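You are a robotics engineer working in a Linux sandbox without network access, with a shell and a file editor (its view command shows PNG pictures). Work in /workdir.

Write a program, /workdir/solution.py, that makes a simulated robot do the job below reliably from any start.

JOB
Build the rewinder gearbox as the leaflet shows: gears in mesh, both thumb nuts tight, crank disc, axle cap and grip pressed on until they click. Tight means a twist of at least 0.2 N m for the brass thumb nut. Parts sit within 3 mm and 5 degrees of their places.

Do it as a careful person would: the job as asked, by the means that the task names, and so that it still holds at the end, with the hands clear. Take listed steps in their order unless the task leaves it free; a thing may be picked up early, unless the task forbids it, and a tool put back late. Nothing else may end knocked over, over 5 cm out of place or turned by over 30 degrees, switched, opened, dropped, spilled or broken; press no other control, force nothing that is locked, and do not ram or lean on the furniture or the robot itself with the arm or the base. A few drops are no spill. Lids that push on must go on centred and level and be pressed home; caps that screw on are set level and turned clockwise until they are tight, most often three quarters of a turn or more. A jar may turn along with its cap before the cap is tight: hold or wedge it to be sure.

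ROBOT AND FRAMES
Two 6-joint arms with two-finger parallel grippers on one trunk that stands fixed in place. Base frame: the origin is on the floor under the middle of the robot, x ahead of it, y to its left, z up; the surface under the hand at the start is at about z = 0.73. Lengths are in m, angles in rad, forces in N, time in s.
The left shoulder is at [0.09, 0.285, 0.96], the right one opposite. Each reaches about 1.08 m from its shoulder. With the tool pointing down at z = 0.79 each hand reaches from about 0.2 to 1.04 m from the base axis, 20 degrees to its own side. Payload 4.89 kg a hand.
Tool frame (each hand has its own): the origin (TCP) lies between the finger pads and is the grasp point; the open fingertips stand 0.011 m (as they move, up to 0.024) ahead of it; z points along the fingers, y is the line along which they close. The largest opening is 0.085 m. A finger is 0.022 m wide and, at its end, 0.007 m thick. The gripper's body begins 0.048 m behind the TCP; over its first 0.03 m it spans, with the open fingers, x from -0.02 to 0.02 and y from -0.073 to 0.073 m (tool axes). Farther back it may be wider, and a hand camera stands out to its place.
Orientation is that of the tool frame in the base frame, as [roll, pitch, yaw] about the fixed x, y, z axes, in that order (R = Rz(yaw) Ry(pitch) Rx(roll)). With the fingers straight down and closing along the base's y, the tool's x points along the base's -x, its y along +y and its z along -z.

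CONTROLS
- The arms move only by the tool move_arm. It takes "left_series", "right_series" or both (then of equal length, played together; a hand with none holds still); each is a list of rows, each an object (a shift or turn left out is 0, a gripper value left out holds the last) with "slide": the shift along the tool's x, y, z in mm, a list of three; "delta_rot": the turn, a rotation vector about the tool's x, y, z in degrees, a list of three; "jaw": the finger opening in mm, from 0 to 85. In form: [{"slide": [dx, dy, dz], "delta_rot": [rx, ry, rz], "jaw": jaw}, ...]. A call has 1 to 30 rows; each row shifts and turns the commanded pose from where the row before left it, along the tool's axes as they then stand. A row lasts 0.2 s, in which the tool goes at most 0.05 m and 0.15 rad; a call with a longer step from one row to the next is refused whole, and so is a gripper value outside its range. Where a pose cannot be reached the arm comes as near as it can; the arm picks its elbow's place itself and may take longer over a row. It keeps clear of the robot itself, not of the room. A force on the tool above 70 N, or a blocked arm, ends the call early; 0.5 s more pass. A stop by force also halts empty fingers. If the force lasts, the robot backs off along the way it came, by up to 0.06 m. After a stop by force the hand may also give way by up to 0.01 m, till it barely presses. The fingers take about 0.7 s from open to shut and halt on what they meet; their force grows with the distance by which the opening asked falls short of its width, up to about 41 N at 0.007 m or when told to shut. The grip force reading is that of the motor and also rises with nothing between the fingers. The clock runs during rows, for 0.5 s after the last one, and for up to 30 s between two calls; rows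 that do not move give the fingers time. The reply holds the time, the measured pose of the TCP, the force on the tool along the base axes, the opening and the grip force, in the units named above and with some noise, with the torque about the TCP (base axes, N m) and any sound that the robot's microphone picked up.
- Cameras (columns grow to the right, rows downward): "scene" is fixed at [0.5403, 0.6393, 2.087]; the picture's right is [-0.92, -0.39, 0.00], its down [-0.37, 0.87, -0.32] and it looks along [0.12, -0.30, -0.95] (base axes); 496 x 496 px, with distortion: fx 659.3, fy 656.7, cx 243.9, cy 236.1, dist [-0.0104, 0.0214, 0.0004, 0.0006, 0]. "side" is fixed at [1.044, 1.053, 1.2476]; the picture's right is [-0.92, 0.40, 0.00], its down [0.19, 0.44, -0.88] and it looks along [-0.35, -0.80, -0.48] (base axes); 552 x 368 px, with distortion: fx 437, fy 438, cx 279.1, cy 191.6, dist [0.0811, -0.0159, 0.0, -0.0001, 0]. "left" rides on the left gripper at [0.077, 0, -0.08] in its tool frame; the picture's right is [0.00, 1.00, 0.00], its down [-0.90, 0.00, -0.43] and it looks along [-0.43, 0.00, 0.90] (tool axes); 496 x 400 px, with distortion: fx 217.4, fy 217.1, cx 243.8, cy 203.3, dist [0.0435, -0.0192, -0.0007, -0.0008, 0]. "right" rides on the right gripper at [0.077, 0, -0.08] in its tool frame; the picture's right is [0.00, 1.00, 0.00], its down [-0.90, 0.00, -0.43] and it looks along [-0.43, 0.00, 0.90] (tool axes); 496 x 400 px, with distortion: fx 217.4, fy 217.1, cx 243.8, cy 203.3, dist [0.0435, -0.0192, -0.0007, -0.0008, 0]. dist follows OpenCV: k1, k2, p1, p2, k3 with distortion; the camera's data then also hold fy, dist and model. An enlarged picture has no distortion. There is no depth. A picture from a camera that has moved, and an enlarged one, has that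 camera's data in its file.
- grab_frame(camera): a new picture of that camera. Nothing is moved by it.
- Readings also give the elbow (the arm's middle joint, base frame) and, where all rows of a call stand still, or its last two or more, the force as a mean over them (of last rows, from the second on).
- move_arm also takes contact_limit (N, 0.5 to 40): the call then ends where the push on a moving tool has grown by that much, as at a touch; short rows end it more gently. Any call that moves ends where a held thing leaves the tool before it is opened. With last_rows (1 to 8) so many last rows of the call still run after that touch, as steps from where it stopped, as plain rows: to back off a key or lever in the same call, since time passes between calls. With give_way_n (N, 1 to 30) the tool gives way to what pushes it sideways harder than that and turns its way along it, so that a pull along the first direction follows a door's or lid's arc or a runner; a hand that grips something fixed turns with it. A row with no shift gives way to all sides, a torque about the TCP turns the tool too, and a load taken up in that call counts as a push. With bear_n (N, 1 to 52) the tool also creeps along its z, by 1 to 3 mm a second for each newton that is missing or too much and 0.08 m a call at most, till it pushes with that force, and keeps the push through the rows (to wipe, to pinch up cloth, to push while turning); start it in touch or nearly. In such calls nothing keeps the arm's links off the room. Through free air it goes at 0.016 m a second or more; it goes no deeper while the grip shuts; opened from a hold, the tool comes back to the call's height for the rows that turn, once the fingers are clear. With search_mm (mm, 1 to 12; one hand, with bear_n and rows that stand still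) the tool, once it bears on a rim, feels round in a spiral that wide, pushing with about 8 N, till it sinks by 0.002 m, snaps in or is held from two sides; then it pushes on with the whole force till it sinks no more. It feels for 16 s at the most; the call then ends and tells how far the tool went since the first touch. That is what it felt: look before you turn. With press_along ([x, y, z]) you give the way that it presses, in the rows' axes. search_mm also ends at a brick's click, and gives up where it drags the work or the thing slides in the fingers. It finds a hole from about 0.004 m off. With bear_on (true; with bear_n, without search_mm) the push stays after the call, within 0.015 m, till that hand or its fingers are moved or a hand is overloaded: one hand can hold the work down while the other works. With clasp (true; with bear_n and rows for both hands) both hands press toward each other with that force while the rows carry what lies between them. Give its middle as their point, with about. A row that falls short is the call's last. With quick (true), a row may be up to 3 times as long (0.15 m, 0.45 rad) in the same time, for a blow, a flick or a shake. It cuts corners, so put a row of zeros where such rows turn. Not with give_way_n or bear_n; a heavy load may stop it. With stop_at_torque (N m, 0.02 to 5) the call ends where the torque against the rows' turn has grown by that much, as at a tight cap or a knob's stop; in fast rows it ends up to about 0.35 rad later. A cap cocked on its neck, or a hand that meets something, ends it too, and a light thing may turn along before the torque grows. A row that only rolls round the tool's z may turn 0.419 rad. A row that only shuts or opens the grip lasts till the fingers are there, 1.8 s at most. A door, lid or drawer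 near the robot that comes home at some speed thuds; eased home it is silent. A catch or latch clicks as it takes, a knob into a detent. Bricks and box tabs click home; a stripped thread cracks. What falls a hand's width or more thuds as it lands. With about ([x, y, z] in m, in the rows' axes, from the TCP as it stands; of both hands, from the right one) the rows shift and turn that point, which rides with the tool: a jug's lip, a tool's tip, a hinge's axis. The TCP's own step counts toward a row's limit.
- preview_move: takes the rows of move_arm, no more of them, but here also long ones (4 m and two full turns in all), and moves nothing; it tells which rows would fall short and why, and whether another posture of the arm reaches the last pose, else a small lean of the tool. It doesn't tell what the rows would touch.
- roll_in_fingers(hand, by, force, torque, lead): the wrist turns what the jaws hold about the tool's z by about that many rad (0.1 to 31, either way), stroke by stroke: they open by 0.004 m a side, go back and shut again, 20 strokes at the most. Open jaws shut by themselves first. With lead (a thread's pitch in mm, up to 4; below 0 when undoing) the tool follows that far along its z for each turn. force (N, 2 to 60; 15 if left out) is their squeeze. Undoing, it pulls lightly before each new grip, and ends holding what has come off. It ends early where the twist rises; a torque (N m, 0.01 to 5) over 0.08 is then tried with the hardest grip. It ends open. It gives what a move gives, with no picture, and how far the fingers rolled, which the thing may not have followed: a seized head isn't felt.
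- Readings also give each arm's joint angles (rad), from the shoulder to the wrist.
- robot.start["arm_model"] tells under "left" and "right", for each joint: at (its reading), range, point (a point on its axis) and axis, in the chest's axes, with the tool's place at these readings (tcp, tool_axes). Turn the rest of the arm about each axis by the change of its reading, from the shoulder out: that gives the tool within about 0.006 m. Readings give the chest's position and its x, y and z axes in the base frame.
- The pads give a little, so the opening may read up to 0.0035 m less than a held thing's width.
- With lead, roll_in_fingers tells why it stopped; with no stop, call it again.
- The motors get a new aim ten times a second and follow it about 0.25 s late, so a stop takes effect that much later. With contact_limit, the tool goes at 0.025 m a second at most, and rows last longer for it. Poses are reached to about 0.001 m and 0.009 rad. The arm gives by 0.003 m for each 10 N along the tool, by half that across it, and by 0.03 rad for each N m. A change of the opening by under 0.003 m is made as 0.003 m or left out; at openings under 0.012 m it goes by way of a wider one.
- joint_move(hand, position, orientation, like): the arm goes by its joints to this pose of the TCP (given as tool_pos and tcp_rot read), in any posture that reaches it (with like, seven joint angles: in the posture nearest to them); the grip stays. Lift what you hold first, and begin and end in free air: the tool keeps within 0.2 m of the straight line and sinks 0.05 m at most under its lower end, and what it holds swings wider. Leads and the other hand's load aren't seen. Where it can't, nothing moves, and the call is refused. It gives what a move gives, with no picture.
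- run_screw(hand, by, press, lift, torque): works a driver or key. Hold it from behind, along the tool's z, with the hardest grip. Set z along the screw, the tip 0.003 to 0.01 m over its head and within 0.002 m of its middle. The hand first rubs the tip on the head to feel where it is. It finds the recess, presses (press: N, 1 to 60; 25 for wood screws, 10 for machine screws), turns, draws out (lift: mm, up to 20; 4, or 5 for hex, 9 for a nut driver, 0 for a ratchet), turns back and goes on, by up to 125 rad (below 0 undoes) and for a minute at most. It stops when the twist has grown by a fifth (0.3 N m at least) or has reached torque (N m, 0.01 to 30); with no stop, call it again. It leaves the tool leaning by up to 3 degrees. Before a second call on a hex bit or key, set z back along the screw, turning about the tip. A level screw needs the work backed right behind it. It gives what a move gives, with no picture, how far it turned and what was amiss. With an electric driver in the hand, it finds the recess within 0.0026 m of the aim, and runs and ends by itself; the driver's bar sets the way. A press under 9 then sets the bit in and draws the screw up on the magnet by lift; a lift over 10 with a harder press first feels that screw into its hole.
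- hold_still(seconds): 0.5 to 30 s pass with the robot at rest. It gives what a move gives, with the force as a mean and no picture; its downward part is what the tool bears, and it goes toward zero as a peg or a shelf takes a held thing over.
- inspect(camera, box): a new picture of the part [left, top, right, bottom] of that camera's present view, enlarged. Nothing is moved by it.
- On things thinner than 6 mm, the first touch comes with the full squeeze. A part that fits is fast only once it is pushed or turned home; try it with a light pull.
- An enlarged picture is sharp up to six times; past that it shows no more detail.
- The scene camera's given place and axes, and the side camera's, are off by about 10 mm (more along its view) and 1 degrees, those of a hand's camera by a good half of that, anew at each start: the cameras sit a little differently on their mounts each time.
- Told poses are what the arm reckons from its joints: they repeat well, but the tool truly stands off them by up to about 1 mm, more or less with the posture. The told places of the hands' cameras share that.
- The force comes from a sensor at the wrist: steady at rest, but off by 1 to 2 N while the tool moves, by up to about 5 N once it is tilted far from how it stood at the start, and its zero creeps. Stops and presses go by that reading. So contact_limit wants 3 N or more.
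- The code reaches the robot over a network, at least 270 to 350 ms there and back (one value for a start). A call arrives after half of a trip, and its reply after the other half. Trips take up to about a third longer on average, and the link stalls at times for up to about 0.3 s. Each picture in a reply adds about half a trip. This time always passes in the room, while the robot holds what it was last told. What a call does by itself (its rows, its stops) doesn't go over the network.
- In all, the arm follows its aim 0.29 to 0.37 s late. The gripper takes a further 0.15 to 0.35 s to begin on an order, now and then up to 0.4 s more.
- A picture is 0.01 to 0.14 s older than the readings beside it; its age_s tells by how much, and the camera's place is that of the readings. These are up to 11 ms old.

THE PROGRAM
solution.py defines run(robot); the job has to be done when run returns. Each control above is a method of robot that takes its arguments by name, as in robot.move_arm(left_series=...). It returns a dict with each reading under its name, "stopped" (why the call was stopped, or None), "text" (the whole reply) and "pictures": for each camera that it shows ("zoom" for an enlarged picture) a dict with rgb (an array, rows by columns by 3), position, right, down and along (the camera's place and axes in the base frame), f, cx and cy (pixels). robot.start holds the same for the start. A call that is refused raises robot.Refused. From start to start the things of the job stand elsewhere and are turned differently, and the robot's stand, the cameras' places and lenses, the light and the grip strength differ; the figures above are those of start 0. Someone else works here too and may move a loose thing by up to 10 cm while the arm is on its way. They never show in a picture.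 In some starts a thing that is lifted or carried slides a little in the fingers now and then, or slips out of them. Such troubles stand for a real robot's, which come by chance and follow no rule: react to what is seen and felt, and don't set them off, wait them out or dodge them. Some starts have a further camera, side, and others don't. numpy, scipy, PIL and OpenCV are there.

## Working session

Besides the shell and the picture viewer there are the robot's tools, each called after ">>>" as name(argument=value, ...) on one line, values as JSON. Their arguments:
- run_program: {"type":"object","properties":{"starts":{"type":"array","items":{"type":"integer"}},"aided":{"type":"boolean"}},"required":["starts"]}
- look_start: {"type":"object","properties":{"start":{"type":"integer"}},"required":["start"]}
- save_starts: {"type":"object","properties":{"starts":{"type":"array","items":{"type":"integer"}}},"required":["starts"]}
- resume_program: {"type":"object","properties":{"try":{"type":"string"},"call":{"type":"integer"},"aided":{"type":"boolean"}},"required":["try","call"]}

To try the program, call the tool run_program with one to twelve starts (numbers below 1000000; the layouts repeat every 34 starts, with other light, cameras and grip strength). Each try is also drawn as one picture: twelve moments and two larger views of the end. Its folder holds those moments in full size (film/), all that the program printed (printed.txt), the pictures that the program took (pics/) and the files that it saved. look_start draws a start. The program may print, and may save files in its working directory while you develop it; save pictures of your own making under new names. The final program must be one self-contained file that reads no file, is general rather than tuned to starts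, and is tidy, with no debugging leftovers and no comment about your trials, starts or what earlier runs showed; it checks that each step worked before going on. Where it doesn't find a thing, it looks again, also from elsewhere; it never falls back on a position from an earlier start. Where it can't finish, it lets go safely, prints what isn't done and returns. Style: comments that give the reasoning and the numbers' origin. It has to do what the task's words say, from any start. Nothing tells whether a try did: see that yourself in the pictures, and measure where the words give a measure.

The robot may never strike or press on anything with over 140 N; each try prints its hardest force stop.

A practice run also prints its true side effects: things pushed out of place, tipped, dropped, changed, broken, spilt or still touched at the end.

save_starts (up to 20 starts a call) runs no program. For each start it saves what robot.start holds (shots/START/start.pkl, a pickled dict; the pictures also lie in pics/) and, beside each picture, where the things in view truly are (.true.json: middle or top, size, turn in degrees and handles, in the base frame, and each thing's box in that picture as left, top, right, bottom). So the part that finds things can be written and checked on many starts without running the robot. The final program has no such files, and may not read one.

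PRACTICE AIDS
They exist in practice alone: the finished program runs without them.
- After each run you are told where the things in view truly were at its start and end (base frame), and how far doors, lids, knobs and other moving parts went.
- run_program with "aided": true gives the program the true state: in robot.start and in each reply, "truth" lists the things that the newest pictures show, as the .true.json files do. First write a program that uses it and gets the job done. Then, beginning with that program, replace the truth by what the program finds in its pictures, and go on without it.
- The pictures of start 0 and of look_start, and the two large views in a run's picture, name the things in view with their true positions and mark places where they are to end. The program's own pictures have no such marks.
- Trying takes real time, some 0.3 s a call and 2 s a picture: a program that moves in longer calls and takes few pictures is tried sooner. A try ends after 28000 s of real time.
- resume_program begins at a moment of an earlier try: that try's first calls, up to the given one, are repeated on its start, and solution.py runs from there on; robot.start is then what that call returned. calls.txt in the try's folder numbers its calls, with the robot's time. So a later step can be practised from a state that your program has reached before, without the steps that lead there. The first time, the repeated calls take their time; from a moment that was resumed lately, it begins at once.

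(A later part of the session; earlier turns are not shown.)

```bash
cd /workdir && cat src/30_vision.py src/35_finding.py
```

```text
# ---------------------------------------------------------------------------
# Vision: pictures, a coarse search by templates and a fine fit to edges
# ---------------------------------------------------------------------------

# Hue (degrees), its tolerance, and the saturation range over which a pixel
# begins to count. Yellow and brass share the board's hue, so they need more
# saturation; the cutting mat is a bluer green (hue 150) than the gear.
HUES = {'red': (358, 11, 0.25, 0.45), 'orange': (19, 9, 0.40, 0.60), 'yellow': (47, 13, 0.50, 0.70),
        'brass': (40, 13, 0.48, 0.68), 'green': (122, 17, 0.15, 0.35), 'blue': (222, 16, 0.30, 0.50),
        'purple': (266, 20, 0.22, 0.42), 'tan': (42, 22, 0.08, 0.2)}


def ramp(x, low, high):
    return np.clip((x - low) / (high - low), 0, 1)


def likeness(rgb, tint):
    """How much each pixel looks like this material, from 0 to 1."""
    hue, saturation, value = cv2.split(cv2.cvtColor(rgb / np.float32(255), cv2.COLOR_RGB2HSV))
    if tint == 'white':
        return ramp(rgb[..., 2] / np.float32(255), 0.3, 0.9) * ramp(saturation, 0.3, 0.08)
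    if tint == 'black':
        return ramp(value, 0.42, 0.2) * ramp(saturation * value, 0.16, 0.08)
    if tint == 'grey':
        return ramp(saturation, 0.22, 0.12) * ramp(value, 0.72, 0.6) * ramp(value, 0.12, 0.22)
    centre, width, low, high = HUES[tint]
    off = np.abs((hue - centre + 180) % 360 - 180)
    return ramp(off, 1.4 * width, 0.8 * width) * ramp(saturation, low, high) * ramp(value, 0.05, 0.12)


class View:
    """A picture without distortion and its pinhole camera (x right, y down, z along)."""

    def __init__(self, rgb, camera, f, centre, told=None, screens=()):
        self.rgb = rgb
        self.camera = camera
        self.f = f
        self.centre = np.array(centre, float)
        self.told = told                 # the camera's pose before its mount error is taken out
        self.screens = list(screens)     # (shape, pose) of known things that may hide the subject
        self.known = np.ones(rgb.shape[:2], np.uint8)
        self._smooth = None

    def project(self, points):
        seen = self.camera.local(points)
        return self.centre + self.f * seen[..., :2] / np.maximum(seen[..., 2:], 1e-3)

    def on_plane(self, pixels, z):
        """Where the rays through these pixels meet the height z."""
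        flat = (np.asarray(pixels, float) - self.centre) / self.f
        ray = np.concatenate([flat, np.ones_like(flat[..., :1])], axis=-1) @ self.camera.R.T
        return self.camera.p + ray * (z - self.camera.p[2]) / ray[..., 2:]

    def covers(self, pixels, border=0):
        size = np.array(self.rgb.shape[1::-1]) - 1
        return ((pixels >= border) & (pixels <= size - border)).all(axis=-1)

    def matrix(self):
        lens = np.array([[self.f, 0, self.centre[0]], [0, self.f, self.centre[1]], [0, 0, 1]])
        return lens @ self.camera.R.T

    def smooth(self):
        if self._smooth is None:
            self._smooth = cv2.GaussianBlur(self.rgb.astype(np.float32), (0, 0), 0.8)
        return self._smooth

    def hidden(self, points):
        result = np.zeros(len(points), bool)
        for shape, pose in self.screens:
            result |= shape.hides(pose.local(points), pose.local(self.camera.p), 0.3 * MM)
        return result


def from_above(views, middle, half, grain, heading=0.0):
    """Pictures taken from one spot, redrawn for a camera there that looks straight down.

    A level thing then keeps its shape wherever it lies. The result spans
    middle +- half (x along heading), with grain metres to a pixel.
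    """
    camera = Pose(views[0].camera.p, turn(UP * heading) @ np.diag([1.0, -1, -1]))
    size = np.ceil(2 * np.broadcast_to(half, 2) / grain).astype(int)
    result = View(np.zeros((size[1], size[0], 3), np.uint8), camera,
                  (camera.p[2] - middle[2]) / grain, (0, 0), screens=views[0].screens)
    result.centre = (size - 1) / 2 - result.project(middle)
    result.known[:] = 0
    for view in views:
        shrink = grain * view.f / np.linalg.norm(middle - camera.p)
        source = cv2.GaussianBlur(view.rgb, (0, 0), max(0.3, 0.4 * shrink))
        warp = result.matrix() @ np.linalg.inv(view.matrix())
        inside = cv2.warpPerspective(255 * view.known, warp, tuple(size)) == 255
        drawn = cv2.warpPerspective(source, warp, tuple(size), borderMode=cv2.BORDER_REPLICATE)
        use = inside | (result.known == 0)
        result.rgb[use] = drawn[use]
        result.known[inside] = 1
    return result


def evidence(view, tint, grain):
    """Three maps for templates: edge direction (doubled angle, two maps) and the material."""
    image = np.log(cv2.GaussianBlur(view.rgb.astype(np.float32), (0, 0), 0.6) + 25)
    gx, gy = (cv2.Sobel(image, cv2.CV_32F, *order) / 8 for order in ((1, 0), (0, 1)))
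    xx, yy, xy = (gx * gx).mean(axis=2), (gy * gy).mean(axis=2), (gx * gy).mean(axis=2)
    # Faint and strong edges count alike once they stand above the picture's grain.
    scale = cv2.erode(view.known, np.ones((5, 5))) / (xx + yy + 0.035 ** 2)
    like = likeness(view.rgb, tint).astype(np.float32)
    contrast = (like - cv2.GaussianBlur(like, (0, 0), 3 * MM / grain)) * view.known
    maps = [cv2.GaussianBlur(m * scale, (0, 0), 0.8) for m in (xx - yy, 2 * xy)]
    return cv2.merge([*maps, contrast * np.float32(grain / MM)])


def outline(view, shape, pose, step, with_teeth=True):
    """The shape's visible edge points, their pixels and the edges' normals in the picture."""
    points, tangents = shape.edges(pose.local(view.camera.p), step, with_teeth)
    pixels = view.project(pose(points))
    along = view.project(pose(points + 0.1 * MM * tangents)) - pixels
    length = np.linalg.norm(along, axis=1) / (0.1 * MM * view.f / np.linalg.norm(pose.p - view.camera.p))
    keep = (length > 0.25) & ~view.hidden(pose(points))
    along = unit(along[keep])
    return points[keep], pixels[keep], np.c_[-along[:, 1], along[:, 0]], np.minimum(length[keep], 1.0)


def silhouette(view, shape, pose, size, corner=(0, 0)):
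    mask = np.zeros(size, np.uint8)
    for hull in shape.hulls:
        pixels = np.round((view.project(pose(hull)) - corner) * 8).astype(np.int32)
        cv2.fillConvexPoly(mask, cv2.convexHull(pixels), 1, shift=3)
    return mask


def template_scores(view, maps, shape, pose, grain):
    """Score of the posed shape for each pixel to which its middle could be shifted."""
    middle = view.project(pose(shape.middle))
    reach = int(np.abs(view.project(pose(shape.corners)) - middle).max()) + 3
    size = 2 * reach + 1
    step = max(1.2 * MM, 2 * grain)
    _, pixels, normals, lengths = outline(view, shape, pose, step, with_teeth=False)
    template = np.zeros((size, size, 3), np.float32)
    template[..., 2] = 2 * silhouette(view, shape, pose, (size, size), middle - reach)
    column, row = np.clip(np.round(pixels - middle + reach).astype(int), 0, size - 1).T
    weight = lengths * step / grain
    template[row, column, 0] = weight * (normals[:, 0] ** 2 - normals[:, 1] ** 2)
    template[row, column, 1] = weight * 2 * normals[:, 0] * normals[:, 1]
    scores = sum(cv2.filter2D(m, -1, t, borderType=cv2.BORDER_CONSTANT)
                 for m, t in zip(cv2.split(maps), cv2.split(template)))
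    # An edge that the template has and the picture lacks counts against it.
    return (scores - 0.25 * weight.sum()) * grain / MM


def search(views, shape, rotations, middle, span, floor, keep=1):
    """Poses at which the shape may stand, best first.

    Its middle lies within span of middle sideways, and its lowest point between the two heights of floor.
    """
    grain = np.clip(shape.extent / 28, 0.4 * MM, 2 * MM)
    flats = [from_above([v], middle, span + np.ptp(floor) + 1.5 * shape.extent, grain) for v in views]
    maps = [evidence(flat, shape.tint, grain) for flat in flats]
    rises = [-((shape.corners - shape.middle) @ R[2]).min() for R in rotations]
    steps = np.arange(-(span // (1.5 * grain)), span // (1.5 * grain) + 1) * 1.5 * grain
    heights = np.arange(floor[0] + min(rises), floor[1] + max(rises) + 2 * grain, 1.5 * grain)
    grid = np.stack(np.meshgrid(heights, middle[1] + steps, middle[0] + steps, indexing='ij')[::-1], axis=-1)
    cells = [np.clip(np.round(flat.project(grid)).astype(int), 0, flat.rgb.shape[0] - 1) for flat in flats]
    found = []
    for R, rise in zip(rotations, rises):
        pose = Pose(middle - R @ shape.middle, R)
        layers = slice(*np.searchsorted(heights, (floor[0] + rise - grain, floor[1] + rise + grain)))
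        total = sum(template_scores(flat, m, shape, pose, grain)[cell[layers, ..., 1], cell[layers, ..., 0]]
                    for flat, m, cell in zip(flats, maps, cells))
        found.append((total.max(), pose.shifted(grid[layers].reshape(-1, 3)[total.argmax()] - middle)))
    return [pose for _, pose in sorted(found, key=lambda f: -f[0])[:keep]]


def scan(view, shape, rotations, middle, half, heading=0.0, keep=4):
    """The best (score, pose) pairs of the shape in one view, with its middle at the height of middle."""
    grain = np.clip(np.sqrt(shape.extent * MM) / 5, 0.7 * MM, 4 * MM)
    flat = from_above([view], middle, np.add(half, 1.3 * shape.extent), grain, heading)
    maps = evidence(flat, shape.tint, grain)
    scores = np.array([template_scores(flat, maps, shape, Pose(middle - R @ shape.middle, R), grain)
                       for R in rotations])
    best = scores.max(axis=0)
    rows, columns = np.nonzero((best == cv2.dilate(best, np.ones((9, 9)))) & (best > 0))
    places = flat.on_plane(np.c_[columns, rows], middle[2])
    inside = (np.abs((places - middle) @ turn(UP * heading))[:, :2] <= half).all(axis=1)
    found = []
    for k in np.argsort(np.where(inside, -best[rows, columns], np.inf))[:min(keep, inside.sum())]:
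        R = rotations[scores[:, rows[k], columns[k]].argmax()]
        found.append((best[rows[k], columns[k]], Pose(places[k] - R @ shape.middle, R)))
    return found


def edge_matches(view, shape, pose, reach, step):
    """For each model edge point, the nearest clear edge of the picture within reach (m).

    Returns model points, matched pixels, normals, and weights (0 where there is none).
    """
    points, pixels, normals, lengths = outline(view, shape, pose, step)
    radius = max(2.5, reach * view.f / np.linalg.norm(pose(shape.middle) - view.camera.p))
    keep = view.covers(pixels, radius + 4)
    points, pixels, normals, lengths = points[keep], pixels[keep], normals[keep], lengths[keep]
    if not len(points):
        return points, pixels, normals, lengths, lengths
    offsets = np.arange(-np.ceil(radius) - 2, np.ceil(radius) + 2.5)
    along = np.c_[normals[:, 1], -normals[:, 0]]
    strips = []
    for side in (-1.5, 0, 1.5):
        at = (pixels + side * along)[:, None] + offsets[None, :, None] * normals[:, None]
        strips.append(cv2.remap(view.smooth(), at.astype(np.float32), None, cv2.INTER_LINEAR))
    profile = np.mean(strips, axis=0)
    across = np.linalg.norm(profile[:, 2:] - profile[:, :-2], axis=2) / 2
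    lengthwise = np.linalg.norm(strips[2] - strips[0], axis=2)[:, 1:-1] / 3
    before, here, after = across[:, :-2], across[:, 1:-1], across[:, 2:]
    # A peak must be sharp, above the noise, and of an edge that runs the model's way.
    noise = 2.0 + 0.012 * np.linalg.norm(profile[:, 2:-2], axis=2)
    clear = here ** 2 / (here ** 2 + noise ** 2) * ramp(lengthwise[:, 1:-1] / (here + 1e-3), 0.8, 0.4)
    clear *= (here > before) & (here >= after)
    offsets = offsets[2:-2]
    merit = clear * (here + 1e-3) ** 0.2 * np.exp(-0.5 * (offsets / (0.7 * radius)) ** 2)
    pick = np.arange(len(points)), merit.argmax(axis=1)
    bend = np.minimum(before[pick] - 2 * here[pick] + after[pick], -1e-6)
    shift = offsets[pick[1]] + np.clip(0.5 * (before[pick] - after[pick]) / bend, -0.5, 0.5)
    return points, pixels + shift[:, None] * normals, normals, clear[pick] * lengths, lengths


def misfit(view, pose, points, pixels, normals):
    """Distances (m, at the part) of the projected model points from their matched edges."""
    world = pose(points)
    return ((view.project(world) - pixels) * normals).sum(axis=1) * view.camera.local(world)[:, 2] / view.f


class Fit:
    """A pose with the share and the length (mm) of the model's edges that the pictures confirm."""

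    def __init__(self, pose, share, length, colour):
        self.pose, self.share, self.length, self.colour = pose, share, length, colour
        self.score = length * (1 - 0.35 / max(share, 0.01))


def refine(views, shape, pose, reaches=(2.0, 1.2, 0.7, 0.4, 0.3), stiffness=None, step=None):
    """Fit the pose to the edges in all views, with a window (mm) that narrows each round.

    stiffness (6 x 6, for a shift of the middle and a turn about it, world axes)
    holds the pose to where it began, in units of one edge point.
    """
    step = step or max(0.8 * MM, shape.extent / 40)
    stiffness = np.zeros((6, 6)) if stiffness is None else stiffness
    scale = np.r_[np.ones(3), np.full(3, shape.extent)]
    moved = np.zeros(6)
    for reach in np.array(reaches) * MM:
        matches = [edge_matches(view, shape, pose, reach, step) for view in views]
        for _ in range(3):
            middle = pose(shape.middle)
            normal, pull = np.diag(0.02 * scale ** 2) + stiffness, -stiffness @ moved
            for view, (points, pixels, normals, weights, _) in zip(views, matches):
                error = misfit(view, pose, points, pixels, normals)
                flat = (pixels - view.centre) / view.f
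                slope = np.c_[normals, -(normals * flat).sum(axis=1)] @ view.camera.R.T
                jacobian = np.c_[slope, np.cross(pose(points) - middle, slope)]
                weights = weights / (1 + (error / (0.5 * reach)) ** 2) ** 2
                normal += jacobian.T @ (jacobian * weights[:, None])
                pull -= jacobian.T @ (error * weights)
            change = np.linalg.solve(normal, pull)
            moved += change
            pose = pose.turned(turn(change[3:]), middle).shifted(change[:3])
    return judge(views, shape, pose, step)


def judge(views, shape, pose, step):
    confirmed, expected, colours = 0.0, 1e-9, [np.zeros((1, 3), np.uint8)]
    for view in views:
        points, pixels, normals, weights, lengths = edge_matches(view, shape, pose, 0.5 * MM, step)
        pixel = np.linalg.norm(pose.p - view.camera.p) / view.f
        error = misfit(view, pose, points, pixels, normals) / max(0.25 * MM, 0.8 * pixel)
        confirmed += (weights * np.exp(-0.5 * error ** 2)).sum()
        expected += lengths.sum()
        # The colour is taken just inside the edges, since the rest may be hidden.
        inside = view.project(pose(points + 1.2 * MM * unit(shape.middle - points)))
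        column, row = np.round(inside[view.covers(inside)]).astype(int).T
        colours.append(view.rgb[row, column])
    colour = float(likeness(np.vstack(colours)[None], shape.tint).mean())
    return Fit(pose, confirmed / expected, confirmed * step / MM, colour)


# ---------------------------------------------------------------------------
# Finding things in pictures
# ---------------------------------------------------------------------------

HALF_TURN = turn(UP * np.pi)
PLUS_MINUS = np.array([-1, 1])


def spins(step, end=360):
    """Rotations about the upright, step degrees apart."""
    return [turn(UP * a * DEG) for a in np.arange(0, end, step)]


def tilts(step, low, high):
    """Rotations that spread a part's axis evenly between two angles (degrees) from the upright."""
    return [turn(level(a) * tilt * DEG) for tilt in np.arange(low, high + 1, step)
            for a in np.linspace(0, 2 * np.pi, max(1, round(360 * np.sin(tilt * DEG) / step)), endpoint=False)]


def stiff(shift, tilt, axes=np.eye(3)):
    """Stiffness for refine from how far (mm, degrees) the pose may be off along and about these axes.

    The edges of one picture share much of their error, so each counts as 0.5 mm off.
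    """
    weights = (0.5 * MM / np.r_[np.multiply(shift, MM), np.multiply(tilt, DEG)]) ** 2
    frame = np.kron(np.eye(2), axes)
    return frame @ np.diag(weights) @ frame.T


ON_THE_LEVEL = stiff((50, 50, 0.01), (0.01, 0.01, 50))


def best(fits):
    return max(fits, key=lambda fit: fit.score)


def dot_likeness(views, pose, dots):
    """How well the pictures show these (tint, place in mm) dots of a thing at pose."""
    total = 0.0
    for view, (tint, place) in itertools.product(views, dots):
        pixels = view.project(pose(circle(*place[:2], 1.5, place[2], 8)[0] * MM))
        if view.covers(pixels).all():
            column, row = np.round(pixels).astype(int).T
            total += likeness(view.rgb[row, column][None], tint).mean()
    return total


def right_way_round(views, kind, pose):
    """The base and the bridge have the same outline when turned end for end; their dots tell."""
    dots = [(tint, (x, -30, 8)) for tint, x in zip(DOT_TINTS, PINS)] if kind is BASE else [
        ('blue', (68.8, 0, 6)), ('black', (PINS[3], 4.5, 6)), ('black', (PINS[3], -4.5, 6))]
    return max((pose, pose @ Pose(R=HALF_TURN)), key=lambda p: dot_likeness(views, p, dots))


def find_board(whole, tiles):
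    """The board in the scene camera's frame, with its y toward the leaflet, away from the arm."""
    middle = whole.on_plane(whole.centre, TABLE_HEIGHT)
    guesses = scan(whole, BOARD, spins(2, 180), middle, (0.3, 0.3), keep=2)
    if not guesses:
        return None
    fit = best(refine([whole], BOARD, pose, (16, 10, 6, 4), stiff((30, 30, 5), (0.3, 0.3, 9)))
               for _, pose in guesses)
    pose = refine(tiles, BOARD, fit.pose, (6, 4, 2.5, 1.5, 1), stiff((30, 30, 10), (0.7, 0.7, 9))).pose
    if pose.R[:, 1] @ (pose.p - SHOULDER) < 0:
        pose = pose @ Pose(R=HALF_TURN)
    return pose if fit.share > 0.3 else None


def find_long(view, kind, board, lift):
    """The base or the bridge, lying level at lift over the board's top."""
    middle = board((0, 0, BOARD.height + lift + kind.height / 2))
    guesses = scan(view, kind, spins(2, 180 if kind is BRIDGE else 360), middle, (0.35, 0.2),
                   bearing(board.R[:, 0]), keep=3)
    fits = []
    for _, pose in guesses:
        pose = refine([view], kind, pose, (6, 4, 2.5, 1.5), ON_THE_LEVEL).pose
        fits.append(refine([view], kind, right_way_round([view], kind, pose), (1.5, 1), ON_THE_LEVEL))
    # The row of pins or holes also fits fairly well when it is shifted by one of them.
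    return sorted((fit for fit in fits if not any(
        other.score > fit.score and np.linalg.norm(other.pose.p - fit.pose.p) < 0.08 for other in fits)),
        key=lambda fit: -fit.score)


def resting_ways(kind):
    """The orientations to scan for. Flat parts look much the same when they lean."""
    if kind is DISC:
        return spins(60)
    if kind.teeth:
        return [np.eye(3)]
    if kind is NUT:
        return [np.eye(3)] + tilts(45, 55, 55)
    return [np.eye(3)] + [R @ turn(EY * np.pi / 2) for R in spins(20, 180)]


def sightings(view, kind, board, patches):
    """(score, pose) of the likely places of a small part, in patches (middle, half) of the board's frame."""
    found = []
    for middle, half in patches:
        for _, group in itertools.groupby(resting_ways(kind), lambda R: round(R[2, 2], 2)):
            group = list(group)
            rise = -((kind.corners - kind.middle) @ group[0][2]).min()
            for score, pose in scan(view, kind, group, board(np.r_[middle, BOARD.height + rise]), half,
                                    bearing(board.R[:, 0])):
                # Beside the board it stands lower, and so farther along the ray.
                ray = pose(kind.middle) - view.camera.p
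                if (np.abs(board.local(pose(kind.middle))[:2]) > BOARD.boxes[0, 2:4]).any():
                    pose = pose.shifted(ray * BOARD.height / -ray[2])
                found.append((score, pose))
    return sorted(found, key=lambda f: -f[0])


@functools.lru_cache(maxsize=None)
def all_ways(kind):
    """Orientations close enough together that one of them is near any that the part may have."""
    if kind is BRIDGE:
        return spins(3, 180)
    if kind is DISC:
        return [R @ S for R in tilts(20, 0, 60) + tilts(20, 160, 180) for S in spins(45)]
    return tilts(15, 0, 90 if kind.reversible else 180)


def lowest(kind, pose):
    return pose(kind.corners)[:, 2].min()


def flipped(kind, pose):
    """The part turned over, with its widest stretch where it was."""
    return pose.turned(turn(pose.R[:, 0] * np.pi), pose(UP * kind.holds[0, 1:].mean()))


def phases(kind, pose):
    """A gear's teeth are 15 degrees apart; the fine fit finds them from a third of that."""
    return [pose @ Pose(R=turn(UP * a * DEG)) for a in ((0, 5, 10) if kind.teeth else (0,))]


def settle(views, kind, pose):
    """The fine fit from a coarse pose. The wide parts need a finer search first."""
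    if kind.teeth or kind is DISC:
        turns = [turn(UP * a * DEG) for a in ((0,) if kind.teeth else (-15, 0, 15))]
        nearby = [R @ pose.R @ S for R in tilts(5, 0, 10) for S in turns]
        pose = search(views, kind, nearby, pose(kind.middle), 5 * MM, lowest(kind, pose) + PLUS_MINUS * 6 * MM)[0]
    return best(refine(views, kind, start) for start in phases(kind, pose))


def squared_up(views, kind, pose):
    """A part within 4 degrees of upright, or of upside down, stands on a flat face."""
    if kind.reversible and pose.axis[2] < 0:
        pose = flipped(kind, pose)
    if abs(pose.axis[2]) > np.cos(4 * DEG):
        pose = pose.turned(swing(pose.axis, UP * np.sign(pose.axis[2])), pose(kind.middle))
    return refine(views, kind, pose, (0.7, 0.4, 0.3), stiff((9, 9, 9), (0.01, 0.01, 9)))


def identify(views, kinds, middle, span, floor, possible):
    """(kind, fit) of the part that best explains the views near middle. possible(kind, pose) sifts the fits."""
    found = []
    for kind in kinds:
        poses = search(views, kind, all_ways(kind), middle, span, floor, keep=4)
        if not kind.reversible and kind is not BRIDGE:
            poses += [flipped(kind, pose) for pose in poses[:2]]
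        found += [(kind, settle(views, kind, pose)) for pose in poses]
    kind, fit = max(found, key=lambda f: (possible(f[0], f[1].pose), f[1].score))
    return kind, squared_up(views, kind, right_way_round(views, kind, fit.pose) if kind is BRIDGE else fit.pose)


def fit_mount(looks, mount, base):
    """The hand camera's error on its mount, and the base's pose, that explain all looks at the base.

    A look is a view and its edge matches. Turning the hand about its own axis tells the mount's
    shift across that axis, leaning it tells the shift along it, and shifting it tells the mount's turn.
    """
    def posed(x):
        return Pose(x[:3], turn(x[3:6])), Pose(base.p + x[6:9], turn(x[9:]) @ base.R)

    def errors(x):
        mount, base = posed(x)
        found = []
        for view, (points, pixels, normals, weights, _) in looks:
            view.camera = view.told @ mount
            found.append(misfit(view, base, points, pixels, normals) * weights / MM)
        found = np.concatenate(found)
        # Stray edges count less, and what the looks don't tell yet stays near the told mount.
        return np.r_[found / (1 + (found / 0.2) ** 2) ** 0.25, x[:3] / (2 * MM), x[3:6] / (0.2 * DEG)]

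    x = np.r_[mount.p, turn_vector(mount.R), np.zeros(6)]
    x = least_squares(errors, x, x_scale=0.01, max_nfev=18).x
    return (*posed(x), float(np.median(np.abs(errors(x)))) * MM)
```

```bash
cd /workdir && cat x/dev.py x/r1.py x/p0.py x/p1.py w/c1.py w/mk.py w/ed.py w/common.py; ls runs shots | head -100
```

```text
# ---- development harness (never part of the final file) ----
import pickle,time,copyreg,traceback,os,sys
np.set_printoptions(precision=2,suppress=True,linewidth=200)
KINDS={k.name:k for k in (BASE,BRIDGE,RED,YELLOW,GREEN,BLUE,SHORT,MEDIUM,TALL,PILLAR,NUT,DISC,CAP,GRIP,BOARD,LEAFLET,RESTS)}
LOG=open('log.txt','w'); SHOT=[0]
class Spy:
    def __init__(s,r): s.r=r; s.start=r.start; s.n=0; s.Refused=r.Refused; s.clock=r.start.get('clock',0); s.truth=r.start.get('truth')
    def __getattr__(s,name):
        f=getattr(s.r,name)
        def call(**k):
            d=f(**k); s.n+=1; s.clock=d.get('clock',s.clock); s.truth=d.get('truth',s.truth)
            extra=[l for l in d['text'].split('\n') if l and not l.startswith(('left_','right_','chest','clock','truth','left joints','right joints','stopped'))] if name!='inspect' else []
            if (d.get('stopped') and 'as much as was asked' not in d['stopped']) or extra: log('   ~',name,{a:b for a,b in k.items() if 'series' not in a},d.get('stopped'),extra)
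            return d
        return call
SPY=[None]
def log(*a):
    print('%d %.0fs'%(SPY[0].n,SPY[0].clock),*a,file=LOG,flush=True)
def draw(views,shape,pose,tag):
    ims=[]
    for v in views:
        im=cv2.resize(v.rgb[...,::-1],None,fx=1,fy=1).copy()
        for u in outline(v,shape,pose,0.001 if shape.extent<0.1 else 0.002)[1]:
            x,y=np.round(u).astype(int)
            if 0<=x<im.shape[1] and 0<=y<im.shape[0]: im[y:y+2,x:x+2]=(255,255,0) if shape.tint not in('blue','green') else (0,255,255)
        ims.append(cv2.copyMakeBorder(im,0,max(0,400-im.shape[0]),0,0,0)[:400])
    os.makedirs('ov',exist_ok=True); cv2.imwrite('ov/%04d_%s.jpg'%(SPY[0].n,tag),np.hstack(ims))
FITS=[]
_refine=refine
def refine(views,shape,pose,*a,**k):
    f=_refine(views,shape,pose,*a,**k); FITS.append((views,shape,f)); del FITS[:-60]; return f
def bestfit(kind):
    c=[x for x in FITS if x[1] is kind and x[0] is FITS[-1][0]] or FITS[-1:]; return max(c,key=lambda x:x[2].score)
def hook(cls,name,after=None,before=None):
    f=getattr(cls,name)
    def g(self,*a,**k):
        st=before(self,*a) if before else None
        try: r=f(self,*a,**k)
        except Trouble as e:
            if not hasattr(e,'seen'): e.seen=1; log('TROUBLE in',name,e); ERR.append(str(e)[:40])
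            raise
        if after: after(self,r,st,*a)
        return r
    setattr(cls,name,g)
ERR=[]
def a_exam(w,r,st,t):
    v,k,f=FITS[-1]; log('examine',k.name,'sure' if t.sure else 'GONE','%.2f/%.2f'%(f.share,f.colour),f.pose(k.middle)*1e3,'tilt %.0f low %.1f'%(angle_between(f.pose.axis,UP)/DEG,lowest(k,f.pose)*1e3-730)); draw(v,k,f.pose,'ex')
def a_pick(w,r,st,t,g):
    v,k,f=FITS[-1]; log('pick',k.name,r,'%.2f'%f.share,'shift',(f.pose(k.middle)-st)*1e3,'tilt %.0f lean %.0f w %.1f/%.1f'%(angle_between(g.tool.axis,-UP)/DEG,g.lean/DEG,g.width*1e3,w.arm.opening*1e3),w.load and w.load.pose.p*1e3); draw(v,k,f.pose,'pick')
    if not r: ERR.append('pick '+k.name)
def a_load(w,r,st):
    v,k,f=bestfit(w.load.kind); log('  load','%.2f'%f.share,w.load.pose.p*1e3,'axis',w.load.pose.axis[:2]/DEG,'at',r and w.bench.base.pose.local(r.p)*1e3, '' if k.round or not r else 'yaw %.2f'%(wrap(bearing(r.R[:,0])-bearing(w.bench.base.pose.R[:,0]))/DEG)); draw(v,k,f.pose,'load')
def a_track(w,r,st):
    v,k,f=bestfit(BASE); log('  base',r,'%.2f'%f.share,len(v),st.local(f.pose.p)*1e3,turn_vector(st.R.T@f.pose.R)/DEG); draw(v,k,f.pose,'base')
def a_seat(w,r,st,seat):
    v,k,f=bestfit(seat.kind); log('seat',k.name,bool(r),'%.2f/%.2f'%(f.share,f.colour),seat.pose(w.bench).local(f.pose.p)*1e3,'tilt %.1f'%(angle_between(f.pose.axis,UP)/DEG)); draw(v,k,f.pose,'seat')
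hook(Surveyor,'examine',a_exam); hook(Handler,'pick',a_pick,lambda w,t,g:t.middle); hook(Handler,'measure_load',a_load); hook(Surveyor,'track_base',a_track,lambda w:w.bench.base.pose)
hook(Builder,'inspect_seat',a_seat); hook(Builder,'lower',lambda w,r,st,seat:log('lower',seat.kind.name,'%.1f'%(r*1e3)))
hook(Handler,'set_down',lambda w,r,st:log('set down',w.bench.loose[-1].middle*1e3,'tilt %.0f'%(w.bench.loose[-1].tilt/DEG)))
hook(Arm,'feel',lambda a,r,st,shift,*x:log('  feel %.1f left %.1f'%(np.linalg.norm(shift)*1e3,r*1e3),'dF',a.force-st),lambda a,*x:a.force)
hook(Builder,'mount'); hook(Surveyor,'travel'); hook(Surveyor,'looks_from_afar',lambda *a:log('AFAR')); hook(Surveyor,'looks_from_above',lambda *a:log('ABOVE'))
_go=Arm.go
def go(a,*goals,**k):
    try: return _go(a,*goals,**k)
    except Trouble:
        P=Posture(goals[-1]); log('go failed',goals[-1].p*1e3,goals[-1].axis,'off',(a.pose.p-goals[-1].p)*1e3,turn_vector(a.pose.R@goals[-1].R.T)/DEG,'stretch %.3f roll %.2f in %.2f'%(P.stretch,P.roll,P.inward)); raise
Arm.go=go
pk=lambda P:(P.p,P.R)
def save(w,i,tag=''):
    th=lambda t:(t.kind.name,pk(t.pose),t.sure,[(v.rgb,pk(v.camera),v.f,v.centre,pk(v.told)) for v in t.views] if i==0 else [])
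    b=w.bench; pickle.dump(dict(n=SPY[0].n,i=i,board=pk(b.board.pose),base=pk(b.base.pose),rests=[th(t) for t in b.rests],loose=[th(t) for t in b.loose],mounted=[th(t) for t in b.mounted],mount=pk(w.eye.mount),scene=pk(w.scene_error),aim=pk(w.arm.aim),
      load=w.load and th(w.load),grasp=w.grasp and (w.grasp.width,w.grasp.opening,w.grasp.lean),held=w.grasp and pk(w.grasp.held)),open('state%d.pkl'%SPY[0].n,'wb')); log('=== STEP',i,tag,'state%d'%SPY[0].n)
def restore(robot,path):
    S=pickle.load(open(path,'rb')); robot.start=dict(robot.start); robot.start['pictures']=pickle.load(open('/workdir/shots/0/start.pkl','rb'))['pictures']
    if 'left_tool_pos' not in robot.start: robot.start.update({k:v for k,v in robot.hold_still(seconds=0.5).items() if k!='pictures'})
    w=Builder(robot); th=lambda t:Thing(KINDS[t[0]],Pose(*t[1]),t[2]); b=w.bench=Bench(Pose(*S['board']),Pose(*S['base']))
    b.rests,b.loose,b.mounted=[[th(t) for t in S[k]] for k in('rests','loose','mounted')]; w.eye.mount=Pose(*S['mount']); w.scene_error=Pose(*S['scene']); w.arm.aim=Pose(*S['aim'])
    for t,se in zip(b.mounted,STEPS[:12]): t.pose=se.pose(b)
    if S['load'] : w.load=th(S['load']); w.grasp=Grasp(None,*S['grasp'],0); w.grasp.held=Pose(*S['held'])
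    robot.n+=S['n']; return w,S['i']
_sv=Surveyor.scene_views
def scene_views(w):
    whole,tiles=_sv(w); pickle.dump([(cv2.imencode('.png',v.rgb)[1],pk(v.told),v.f,v.centre) for v in [whole]+tiles],open('scene%d.pkl'%SPY[0].n,'wb')); return whole,tiles
Surveyor.scene_views=scene_views
hook(Surveyor,'measure_mount',lambda w,r,st:log('mount',r,'guess',st.p*1e3,'%.0f'%(bearing(st.R[:,0])/DEG),'got',w.bench.base.pose.p*1e3),lambda w:w.bench.base.pose)
def run(robot):
    robot=SPY[0]=Spy(robot); w=Builder(robot); i=-1
    try:
        w.survey(); log('survey',w.bench.base.pose.p*1e3,w.eye.mount.p*1e3,turn_vector(w.eye.mount.R)/DEG); w.examine_all()
        for i,seat in enumerate(STEPS[:10]):
            save(w,i,seat.kind.name); w.step(seat)
        save(w,10); i=10
    except Exception as e:
        log(traceback.format_exc()); print(repr(e))
    print('steps',i,ERR)
def tr(w,names):
    T=w.robot.truth; T=T['things'] if isinstance(T,dict) else T
    return ' '.join('%s %s %d'%(t['name'][-5:],np.round(w.bench.base.pose.local(t['centre'])*1e3).astype(int),t['yaw']) for t in T or [] if any(n in t['name'] for n in names) and w.over_base(np.array(t['centre'])))
def st(w,tag,names=('nut','base')):
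    arm=w.arm; log(tag,'tcp',w.bench.base.pose.local(arm.pose.p)*1e3,'head %.0f'%(tilt_and_heading(arm.pose.R)[1]/DEG),'F',arm.force,'M',arm.moment,'w %.1f'%(arm.opening*1e3),tr(w,names))
def run(robot):
    robot=SPY[0]=Spy(robot); w,i=restore(robot,'/workdir/runs/018_start13/state464.pkl'); arm=w.arm; N=('disc','cap','grip','base')
    try:
        for seat in STEPS[12:]:
            if not w.load:
                w.fetch(seat); lift,h=w.line_up(seat); st(w,'hover',N); arm.feel(-UP*(h+0.5*MM),TOUCH,2*MM); w.eye.zoom(seat.pose(w.bench)(UP*0.012),0.03); st(w,'down',N); save(w,13,'down')
            for f in (8,15,22,30,38,45):
                arm.play([arm.aim]*8,bear_n=f); text=arm.text; w.eye.zoom(seat.pose(w.bench)(UP*0.012),0.03); st(w,'press %d'%f,N)
                if 'click' in text: break
            w.let_go(12*MM,UP*0.04); t=w.inspect_seat(seat); w.bench.mounted.append(Thing(seat.kind,seat.pose(w.bench))); st(w,'end',N); save(w,13)
    except Exception: log(traceback.format_exc())
from common import *
exec(load_src(50))
KI=[BASE,RED,SHORT,YELLOW,MEDIUM,GREEN,TALL,BLUE,PILLAR,PILLAR,BRIDGE,NUT,NUT,DISC,CAP,GRIP]
def world(s):
    T=json.load(open(f'shots/{s}/pics/000_scene.true.json'))['things']
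    br=np.array(T[10]['centre']); Rb=turn(UP*-135*DEG); board=Pose(np.r_[br[:2],0.73]+Rb@[-0.01,0.095,0],Rb)
    th=[]
    for k,t in zip(KI,T):
        c=np.array(t['centre']); R=turn(UP*t['yaw']*DEG)
        if t['tilt']==90: R=R@turn(EY*np.pi/2)
        elif t['tilt']==180: R=R@turn(EY*np.pi)
        elif t['tilt']>2:
            l=board.local(c); e=np.abs(l[:2])-[.35,.15]; j=int(e.argmax()); d=board.R[:,j]*np.sign(l[j]); R=turn(np.cross(UP,d)*t['tilt']*DEG)
        p=Pose(c-R@k.middle,R)
        if t['tilt'] in(0,90,180) and k is not BRIDGE:
            lo=p(k.corners)[:,2].min(); p=p.shifted(UP*((0.742 if lo>0.736 else 0.73)-lo))
        th.append(Thing(k,p))
    b=Bench(board,th[0].pose); b.loose=th[1:]; b.rests=[Thing(RESTS,th[10].pose)]
    return b
SE=[Seat(RED,PINS[0],9,55),Seat(SHORT,PINS[1],9,55),Seat(YELLOW,PINS[1],18,55),Seat(MEDIUM,PINS[2],9,55),Seat(GREEN,PINS[2],27,55),Seat(TALL,PINS[3],9,70),Seat(BLUE,PINS[3],36,70),Seat(PILLAR,STUDS[0],8,62),Seat(PILLAR,STUDS[1],8,62),Seat(BRIDGE,0,46,70),Seat(NUT,STUDS[0],52,62),Seat(NUT,STUDS[1],52,62),Seat(DISC,PINS[3],54,70),Seat(CAP,PINS[3],63,70),Seat(GRIP,PINS[3]+17.5,63,82)]
if __name__=='__main__':
  print({k.name:round(k.steadiness/DEG) for k in LOOSE_KINDS})
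  for s in [int(a) for a in sys.argv[1:]] or range(34):
    b=world(s); out=[]; t0=time.time()
    for th,se in zip(list(b.loose),SE):
        k=th.kind; o=''
        for it in range(4):
            if k.reversible and th.pose.axis[2]<-0.1: th.pose=th.pose.turned(turn(th.pose.R[:,0]*np.pi),th.middle)
            res={}
            def on(g):
                h=g.tool.inverse()@th.pose; key=(round(h.p[2]*1e3),g.width) if k.round else g
                if key not in res: res[key]=plan_seating(b,se,h,g.width)
                res[g]=res[key]; return res[g] and res[g][0]
            g=plan_grasp(b,th,True,on,lambda:0) if th.tilt<3*DEG else None
            if g: o+='' if res[g][2]==0 else '^%d'%(res[g][2]/MM); break
            def on(g):
                res[g]=plan_set_down(b,k,g.tool.inverse()@th.pose,g.width,g.lean,[th]); return res[g] and 0
            g=plan_grasp(b,th,False,on,lambda:0)
            if not g: o+='FAIL'; break
            th.pose=res[g]@g.tool.inverse()@th.pose
            o+='(%d/%d>%d)'%(angle_between(g.tool.axis,-UP)/DEG,g.lean/DEG,th.tilt/DEG)
            if k.reversible and th.pose.axis[2]<-0.1: th.pose=th.pose.turned(turn(th.pose.R[:,0]*np.pi),th.middle)
            a=UP if th.tilt<50*DEG else unit(th.pose.axis*[1,1,0]); th.pose=th.pose.turned(swing(th.pose.axis,a),th.middle); th.pose=th.pose.shifted(UP*(0.742-th.pose(k.corners)[:,2].min()))
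        else: o+='LOOP'
        b.loose.remove(th); b.mounted.append(Thing(k,se.pose(b)))
        if o and (o[0]!='^' or s==0): out.append(k.name.split()[-(k in(DISC,CAP,NUT))]+o)
    print(s,'%.0fs'%(time.time()-t0),' '.join(out),flush=True)
import sys; sys.path.insert(0,'/workdir/w')
from common import load_src
s=load_src(int(sys.argv[1]))+''.join('\n\n'+open(f).read() for f in sys.argv[2:])
compile(s,'solution.py','exec'); open('/workdir/solution.py','w').write(s)
def sub(path, old, new):
    path='/workdir/'+path
    s=open(path).read(); assert s.count(old)==1,(path,old[:60],s.count(old)); open(path,'w').write(s.replace(old,new))
def between(path, start, end, new):
    path='/workdir/'+path
    s=open(path).read(); assert s.count(start)==1,(path,start,s.count(start)); i=s.index(start); j=s.index(end,i+1) if end else len(s)
    open(path,'w').write(s[:i]+new+s[j:])
import sys,pickle,glob,time,json,os
sys.path.insert(0,'/workdir/w')
from mont import mont
def load_src(upto=99):
    return ''.join(open(f).read() for f in sorted(glob.glob('/workdir/src/*.py')) if int(os.path.basename(f)[:2])<=upto)
runs:
004_start25
006_start33
007_start6
008_start1
008_start16
008_start19
008_start2
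008_start22
008_start23
008_start24
008_start27
008_start28
008_start30
008_start4
008_start9
009_start1
009_start21
009_start22
009_start28
009_start3
009_start4
010_start28
010_start3
010_start6
011_start6
012_start0
012_start13
012_start25
012_start6
013_start0
014_start13
015_start13
016_start13
017_start13
018_start13
019_start13
020_start13

shots:
0
1
10
11
12
13
14
15
16
17
18
19
2
20
21
22
23
24
25
26
27
28
29
3
30
31
32
33
4
5
6
7
8
9
```

```bash
cd /workdir && for r in 015_start13 016_start13; do echo == $r; cut -c1-330 runs/$r/log.txt | head -40; done
```

```text
== 015_start13
383 799s   feel 40.2 left 0.0 dF [-0.3  0.   0.1]
385 802s    ~ move_arm {} stopped in row 4 (left hand): the held thing left the tool; the commanded pose is now the measured one []
385 802s TROUBLE in pick stopped in row 4 (left hand): the held thing left the tool; the commanded pose is now the measured one
385 802s Traceback (most recent call last):
  File "solution.py", line 1983, in run
    seat=STEPS[10]; w.fetch(seat); save(w,10,'held'); lift,h=w.line_up(seat); bottom=arm.aim.p[2]-h; F=arm.force
                    ~~~~~~~^^^^^^
  File "solution.py", line 1720, in fetch
    elif self.pick(thing, grasp):
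         ~~~~~~~~~^^^^^^^^^^^^^^
  File "solution.py", line 1927, in g
    try: r=f(self,*a,**k)
           ~^^^^^^^^^^^^^
  File "solution.py", line 1659, in pick
    arm.move(lifted if Posture(lifted).possible() else backed(arm.aim, BACK_OFF), step=0.012)
    ~~~~~~~~^^^^^^^^^^^^^^^^^^^^^^^^^^^^^^^^^^^^^^^^^^^^^^^^^^^^^^^^^^^^^^^^^^^^^^^^^^^^^^^^^
  File "solution.py", line 901, in move
    raise Trouble(self.stopped)
<run_path>.Trouble: stopped in row 4 (left hand): the held thing left the tool; the commanded pose is now the measured one

== 016_start13
383 799s   feel 40.2 left 0.0 dF [-0.4  0.2  0.3]
385 802s pick thumb nut True 0.80 shift [ 0.32 -0.23  0.01] tilt 0 lean 0 w 24.5/24.8 [-0.25  0.   27.1 ]
385 802s === STEP 10 held state385
388 807s   base True 0.68 2 [ 0.36  0.23 -1.06] [-0.   -0.08 -0.09]
389 807s   load 0.69 [-0.81 -0.12 26.69] axis [ 0.33 -0.12] at [-104.36   -0.85   80.62] 
391 810s   load 0.69 [-0.78 -0.08 26.71] axis [ 0.24 -0.11] at [-104.21    0.09   74.93] 
393 812s   load 0.69 [-0.79 -0.1  26.7 ] axis [ 0.21 -0.12] at [-104.16   -0.25   71.14] 
395 816s   feel 15.5 left 7.8 dF [-0.1  0.3  1.6]
395 816s down h 7.3 xy [-103.48    0.24] head 46 F [-0.1  0.3  1.6] M [0.   0.   0.02] w 24.8 [('rbox base', array([-0.59,  0.19, 35.72]), -134.0), ('thumb nut', array([-104.55,   -0.52,   64.72]), -31.0), ('thumb nut', array([328.25,  52.28,   6.72]), 89.0)]
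395 816s === STEP 10 down state395
396 826s    ~ roll_in_fingers {'hand': 'left', 'by': 3, 'lead': 1.0, 'torque': 0.3} None ['fingers rolled: 3.002', 'strokes: 2']
397 826s roll h 6.8 xy [-104.61    0.26] head -126 F [-0.9  0.   0.3] M [ 0.05 -0.12  0.01] w 37.1 [('rbox base', array([-0.59,  0.19, 35.72]), -134.0), ('thumb nut', array([-104.55,   -0.52,   64.72]), 157.0), ('thumb nut', array([328.25,  52.28,   6.72]), 89.0)]
398 857s    ~ roll_in_fingers {'hand': 'left', 'by': 6, 'lead': 1.0, 'torque': 0.3} None ['fingers rolled: 6.004', 'strokes: 3']
399 857s roll h 5.6 xy [-103.84    0.04] head -110 F [-1.1 -0.4  0.2] M [ 0.11 -0.14  0.01] w 37.1 [('rbox base', array([-0.59,  0.19, 35.72]), -134.0), ('thumb nut', array([-104.55,   -0.52,   63.72]), 174.0), ('thumb nut', array([328.25,  52.28,   6.72]), 89.0)]
400 887s    ~ roll_in_fingers {'hand': 'left', 'by': 6, 'lead': 1.0, 'torque': 0.3} None ['fingers rolled: 6.004', 'strokes: 3']
401 887s roll h 4.7 xy [-104.83   -0.23] head -93 F [-0.5  0.6 -0.3] M [-0.03 -0.07  0.02] w 37.1 [('rbox base', array([-0.59,  0.19, 35.72]), -134.0), ('thumb nut', array([-104.55,   -0.52,   62.72]), -170.0), ('thumb nut', array([328.25,  52.28,   6.72]), 90.0)]
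```

```bash
cd /workdir && for r in 019_start13 020_start13; do echo == $r; cut -c1-260 runs/$r/log.txt | head -48; done; ls runs/020_start13
```

```text
== 019_start13
438 1208s shut tcp [104.04   0.19  84.03] head -94 F [ 0.3 -0.2 -0.1] M [0.03 0.02 0.  ] w 24.8  base [-1  0 35] -134 b nut [-105   -1   58] -45 b nut [103  -1  58] 149
440 1210s twist 0.01 tcp [104.04   0.19  84.03] head -94 F [ 0.2 -0.1 -0.2] M [0.06 0.01 0.18] w 24.8  base [-1  0 35] -134 b nut [-105   -1   58] -45 b nut [103  -1  58] 149
442 1212s twist 0.02 tcp [104.04   0.19  84.03] head -95 F [-0.2 -0.1  0. ] M [0.01 0.   0.26] w 24.8  base [-1  0 35] -134 b nut [-105   -1   58] -45 b nut [103  -1  58] 148
444 1214s twist 0.02 tcp [103.97   0.12  84.03] head -96 F [ 0.2  0.4 -0.3] M [-0.04  0.03  0.23] w 24.8  base [-1  0 35] -134 b nut [-105   -1   58] -45 b nut [103  -1  58] 148
446 1217s twist 0.02 tcp [104.04   0.05  84.03] head -98 F [-0.1 -0.3 -0.5] M [ 0.06 -0.04  0.24] w 24.8  base [-1  0 35] -134 b nut [-105   -1   58] -45 b nut [103  -1  58] 148
448 1219s twist 0.02 tcp [104.04   0.05  84.03] head -99 F [-0.5  0.3 -0.2] M [-0.03 -0.1   0.25] w 24.8  base [-1  0 35] -134 b nut [-105   -1   58] -45 b nut [103  -1  58] 147
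450 1222s twist 0.02 tcp [103.96  -0.02  84.03] head -100 F [-0.9  0.3 -0.3] M [ 0.   -0.12  0.26] w 24.8  base [-1  0 35] -134 b nut [-104    0   58] -45 b nut [103  -1  58] 147
452 1224s twist 0.02 tcp [103.96  -0.02  84.03] head -101 F [-0.7 -0.3  0.1] M [ 0.05 -0.11  0.25] w 24.8  base [-1  0 35] -134 b nut [-104    0   58] -45 b nut [103  -1  58] 146
454 1226s twist 0.02 tcp [103.89  -0.09  84.03] head -102 F [-0.9  0.4 -0.4] M [-0.03 -0.14  0.21] w 24.8  base [-1  0 35] -134 b nut [-104    0   58] -45 b nut [103  -1  58] 146
456 1229s twist 0.02 tcp [103.96  -0.16  84.03] head -103 F [-1.2  0.1 -0.2] M [ 0.03 -0.21  0.21] w 24.8  base [-1  0 35] -134 b nut [-104    0   58] -45 b nut [103  -1  58] 146
458 1231s twist -0.01 tcp [103.96  -0.16  84.03] head -104 F [-1.4  0.6  0.9] M [-0.05 -0.06 -0.01] w 24.8  base [-1  0 35] -134 b nut [-104    0   58] -45 b nut [103  -1  58] 146
460 1233s twist -0.01 tcp [103.96  -0.16  84.03] head -103 F [-0.7  0.5  0.2] M [-0.1  -0.01 -0.15] w 24.8  base [-1  0 35] -134 b nut [-104    0   58] -45 b nut [103  -1  58] 146
462 1236s twist -0.01 tcp [103.96  -0.16  84.03] head -102 F [ 0.   0.2 -0.3] M [-0.03 -0.18 -0.12] w 24.8  base [-1  0 35] -134 b nut [-104    0   58] -45 b nut [103  -1  58] 147
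== 020_start13
466 1251s press 8 tcp [51.54  0.78 81.13] head 41 F [-1.  -0.5  8.1] M [0.1  0.13 0.03] w 47.9  base [ 0  0 36] -134  disc [52  1 69] -135
468 1254s press 15 tcp [51.19  0.99 80.93] head 41 F [-3.4 -0.2 15.8] M [0.11 0.22 0.03] w 47.9  base [ 0  0 36] -134  disc [52  1 69] -135
469 1258s    ~ move_arm {'bear_n': 22} None ['heard: snap']
470 1258s press 22 tcp [51.33  0.85 79.63] head 41 F [-2.9 -1.2 18.8] M [0.1  0.16 0.03] w 47.6  base [ 0  0 36] -134  disc [52  1 68] -135
472 1261s press 30 tcp [50.84  1.07 78.03] head 41 F [-5.8  1.5 30.4] M [0.15 0.26 0.01] w 47.6  base [ 0  0 36] -134  disc [52  1 68] -134
474 1264s press 38 tcp [50.7   1.07 78.03] head 41 F [-6.9 -0.3 37.7] M [0.14 0.3  0.02] w 47.6  base [ 0  0 36] -134  disc [52  1 68] -134
476 1267s press 45 tcp [50.13  1.21 65.83] head 41 F [-8.   3.9 43.9] M [0.03 0.25 0.  ] w 47.3  base [ 0  0 36] -134  disc [52  1 68] -129
482 1274s   base True 0.61 3 [0.01 0.01 0.73] [-0.02  0.03  0.02]
483 1274s seat crank disc True 0.80/0.98 [ 0.19  0.28 -0.46] tilt 0.3
483 1274s end tcp [ 49.38 -32.96 126.4 ] head 41 F [ 0.3  0.6 -0.7] M [-0.09 -0.03 -0.04] w 59.5  base [ 0  0 35] -134  disc [52  1 67] -130
483 1274s === STEP 13  state483
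501 1282s AFAR
506 1303s examine axle cap sure 0.78/0.87 [587.4   95.43 749.79] tilt 0 low 13.3
509 1317s   feel 40.0 left 0.0 dF [ 0.2  0.4 -0.1]
511 1321s pick axle cap True 0.78 shift [ 0.29 -0.15  0.03] tilt 0 lean 0 w 13.0/12.9 [-0.26 -0.   28.31]
515 1325s   base True 0.77 3 [-0.34  0.46 -0.34] [-0.03  0.07  0.33]
516 1325s   load 0.66 [-0.47 -0.17 28.1 ] axis [-0.68 -0.04] at [52.08 -1.42 87.79] 
518 1329s   load 0.71 [-0.49 -0.15 28.11] axis [-0.44 -0.02] at [51.43 -0.08 83.09] 
520 1331s   load 0.68 [-0.5  -0.15 28.08] axis [-0.7  -0.03] at [51.57 -0.11 78.92] 
521 1333s hover tcp [ 52.02  -0.01 102.74] head 45 F [-0.5  0.2  0. ] M [-0.03 -0.08  0.02] w 12.9  base [ 1  0 35] -134  disc [52  0 67] -130 e cap [52  0 80] 26
522 1335s   feel 12.5 left 4.0 dF [1.1 0.2 0.4]
523 1335s down tcp [52.16  0.27 94.44] head 45 F [0.6 0.4 0.4] M [-0.05  0.03  0.02] w 12.9  base [ 1  0 35] -134  disc [52  0 67] -130 e cap [52  0 71] 26
523 1335s === STEP 13 down state523
525 1339s press 8 tcp [52.31  0.41 94.14] head 45 F [-2.1  0.9  9.5] M [-0.03  0.09  0.03] w 12.9  base [ 1  0 35] -134  disc [52  0 67] -130 e cap [51  1 71] 26
527 1342s press 15 tcp [52.31  0.55 94.04] head 45 F [-3.6  1.5 15.2] M [-0.02  0.14  0.02] w 12.9  base [ 1  0 35] -134  disc [51  1 67] -130 e cap [51  1 71] 26
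529 1345s press 22 tcp [52.17  0.83 93.64] head 45 F [-5.8  1.8 23.1] M [0.02 0.2  0.03] w 12.9  base [ 0  1 35] -134  disc [51  1 67] -130 e cap [51  1 71] 26
530 1348s    ~ move_arm {'bear_n': 30} None ['heard: snap']
531 1348s press 30 tcp [51.95  0.48 92.04] head 45 F [-7.2  1.8 28.3] M [0.09 0.19 0.03] w 12.9  base [ 0  1 35] -134  disc [51  1 67] -130 e cap [51  1 70] 25
533 1351s press 38 tcp [51.53  0.63 86.74] head 45 F [-6.1  3.6 38.1] M [-0.04  0.28  0.03] w 12.9  base [ 0  1 35] -134  disc [51  1 67] -130 e cap [51  1 70] 25
535 1354s press 45 tcp [51.11  0.78 86.64] head 45 F [-7.5  3.5 43.6] M [0.   0.34 0.  ] w 12.9  base [ 0  1 35] -134  disc [51  1 67] -130 e cap [51  1 70] 27
541 1362s   base True 0.76 3 [0.05 0.35 0.67] [-0.05  0.01  0.1 ]
542 1362s seat axle cap True 0.81/0.99 [ 0.11 -0.02  1.44] tilt 0.2
542 1362s end tcp [-23.74 -93.46 132.37] head 45 F [ 0.1  0.7 -0.8] M [-0.1  -0.04 -0.04] w 24.8  base [ 0  0 35] -134  disc [51  0 67] -130 e cap [51  0 70] 27
542 1362s === STEP 13  state542
546 1378s   feel 39.5 left 0.0 dF [ 0.6 -0.4  0. ]
548 1381s pick grip True 0.71 shift [ 0.26 -0.91 -0.07] tilt 53 lean 36 w 13.0/12.9 [ 5.71 -0.   39.49]
550 1391s   feel 26.5 left 2.9 dF [0.2 0.  0.4]
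552 1394s set down [848.47 398.08 755.38] tilt 1
556 1400s examine grip sure 0.73/0.64 [849.07 398.59 756.58] tilt 0 low 13.1
559 1413s   feel 39.8 left 0.0 dF [ 0.3 -0.2  0. ]
561 1417s pick grip True 0.76 shift [0.5  0.4  0.04] tilt 0 lean 0 w 13.0/12.9 [ 0.74 -0.   32.92]
565 1421s   base True 0.80 3 [-0.19  0.19 -0.37] [ 0.    0.04 -0.03]
566 1421s   load 0.70 [ 0.7  -0.13 32.71] axis [-0.87  0.  ] at [68.7  -0.15 99.79] 
568 1424s   load 0.68 [ 0.7  -0.14 32.72] axis [-0.84  0.  ] at [69.13  0.55 94.98] 
570 1426s   load 0.69 [ 0.7  -0.14 32.71] axis [-0.83 -0.  ] at [70.1   0.26 91.09] 
571 1428s hover tcp [ 68.58   0.14 119.84] head 46 F [ 0.1 -0.1 -0.2] M [ 0.01 -0.01  0.03] w 12.9  base [ 0  0 35] -134  disc [52  0 67] -130 e cap [52  0 70] 27  grip [69  0 99] 119
572 1432s   feel 24.5 left 0.0 dF [ 0.2 -0.6  4.2]
573 1432s down tcp [68.72  0.28 97.44] head 46 F [ 0.3 -0.7  4. ] M [0.02 0.12 0.03] w 12.9  base [ 0  0 35] -134  disc [52  0 67] -132 e cap [52  0 70] 27  grip [69  0 77] 119
calls.txt
film
film.png
log.txt
ov
pics
printed.txt
scene501.pkl
solution.py
state483.pkl
state523.pkl
state542.pkl
state573.pkl
state592.pkl
```

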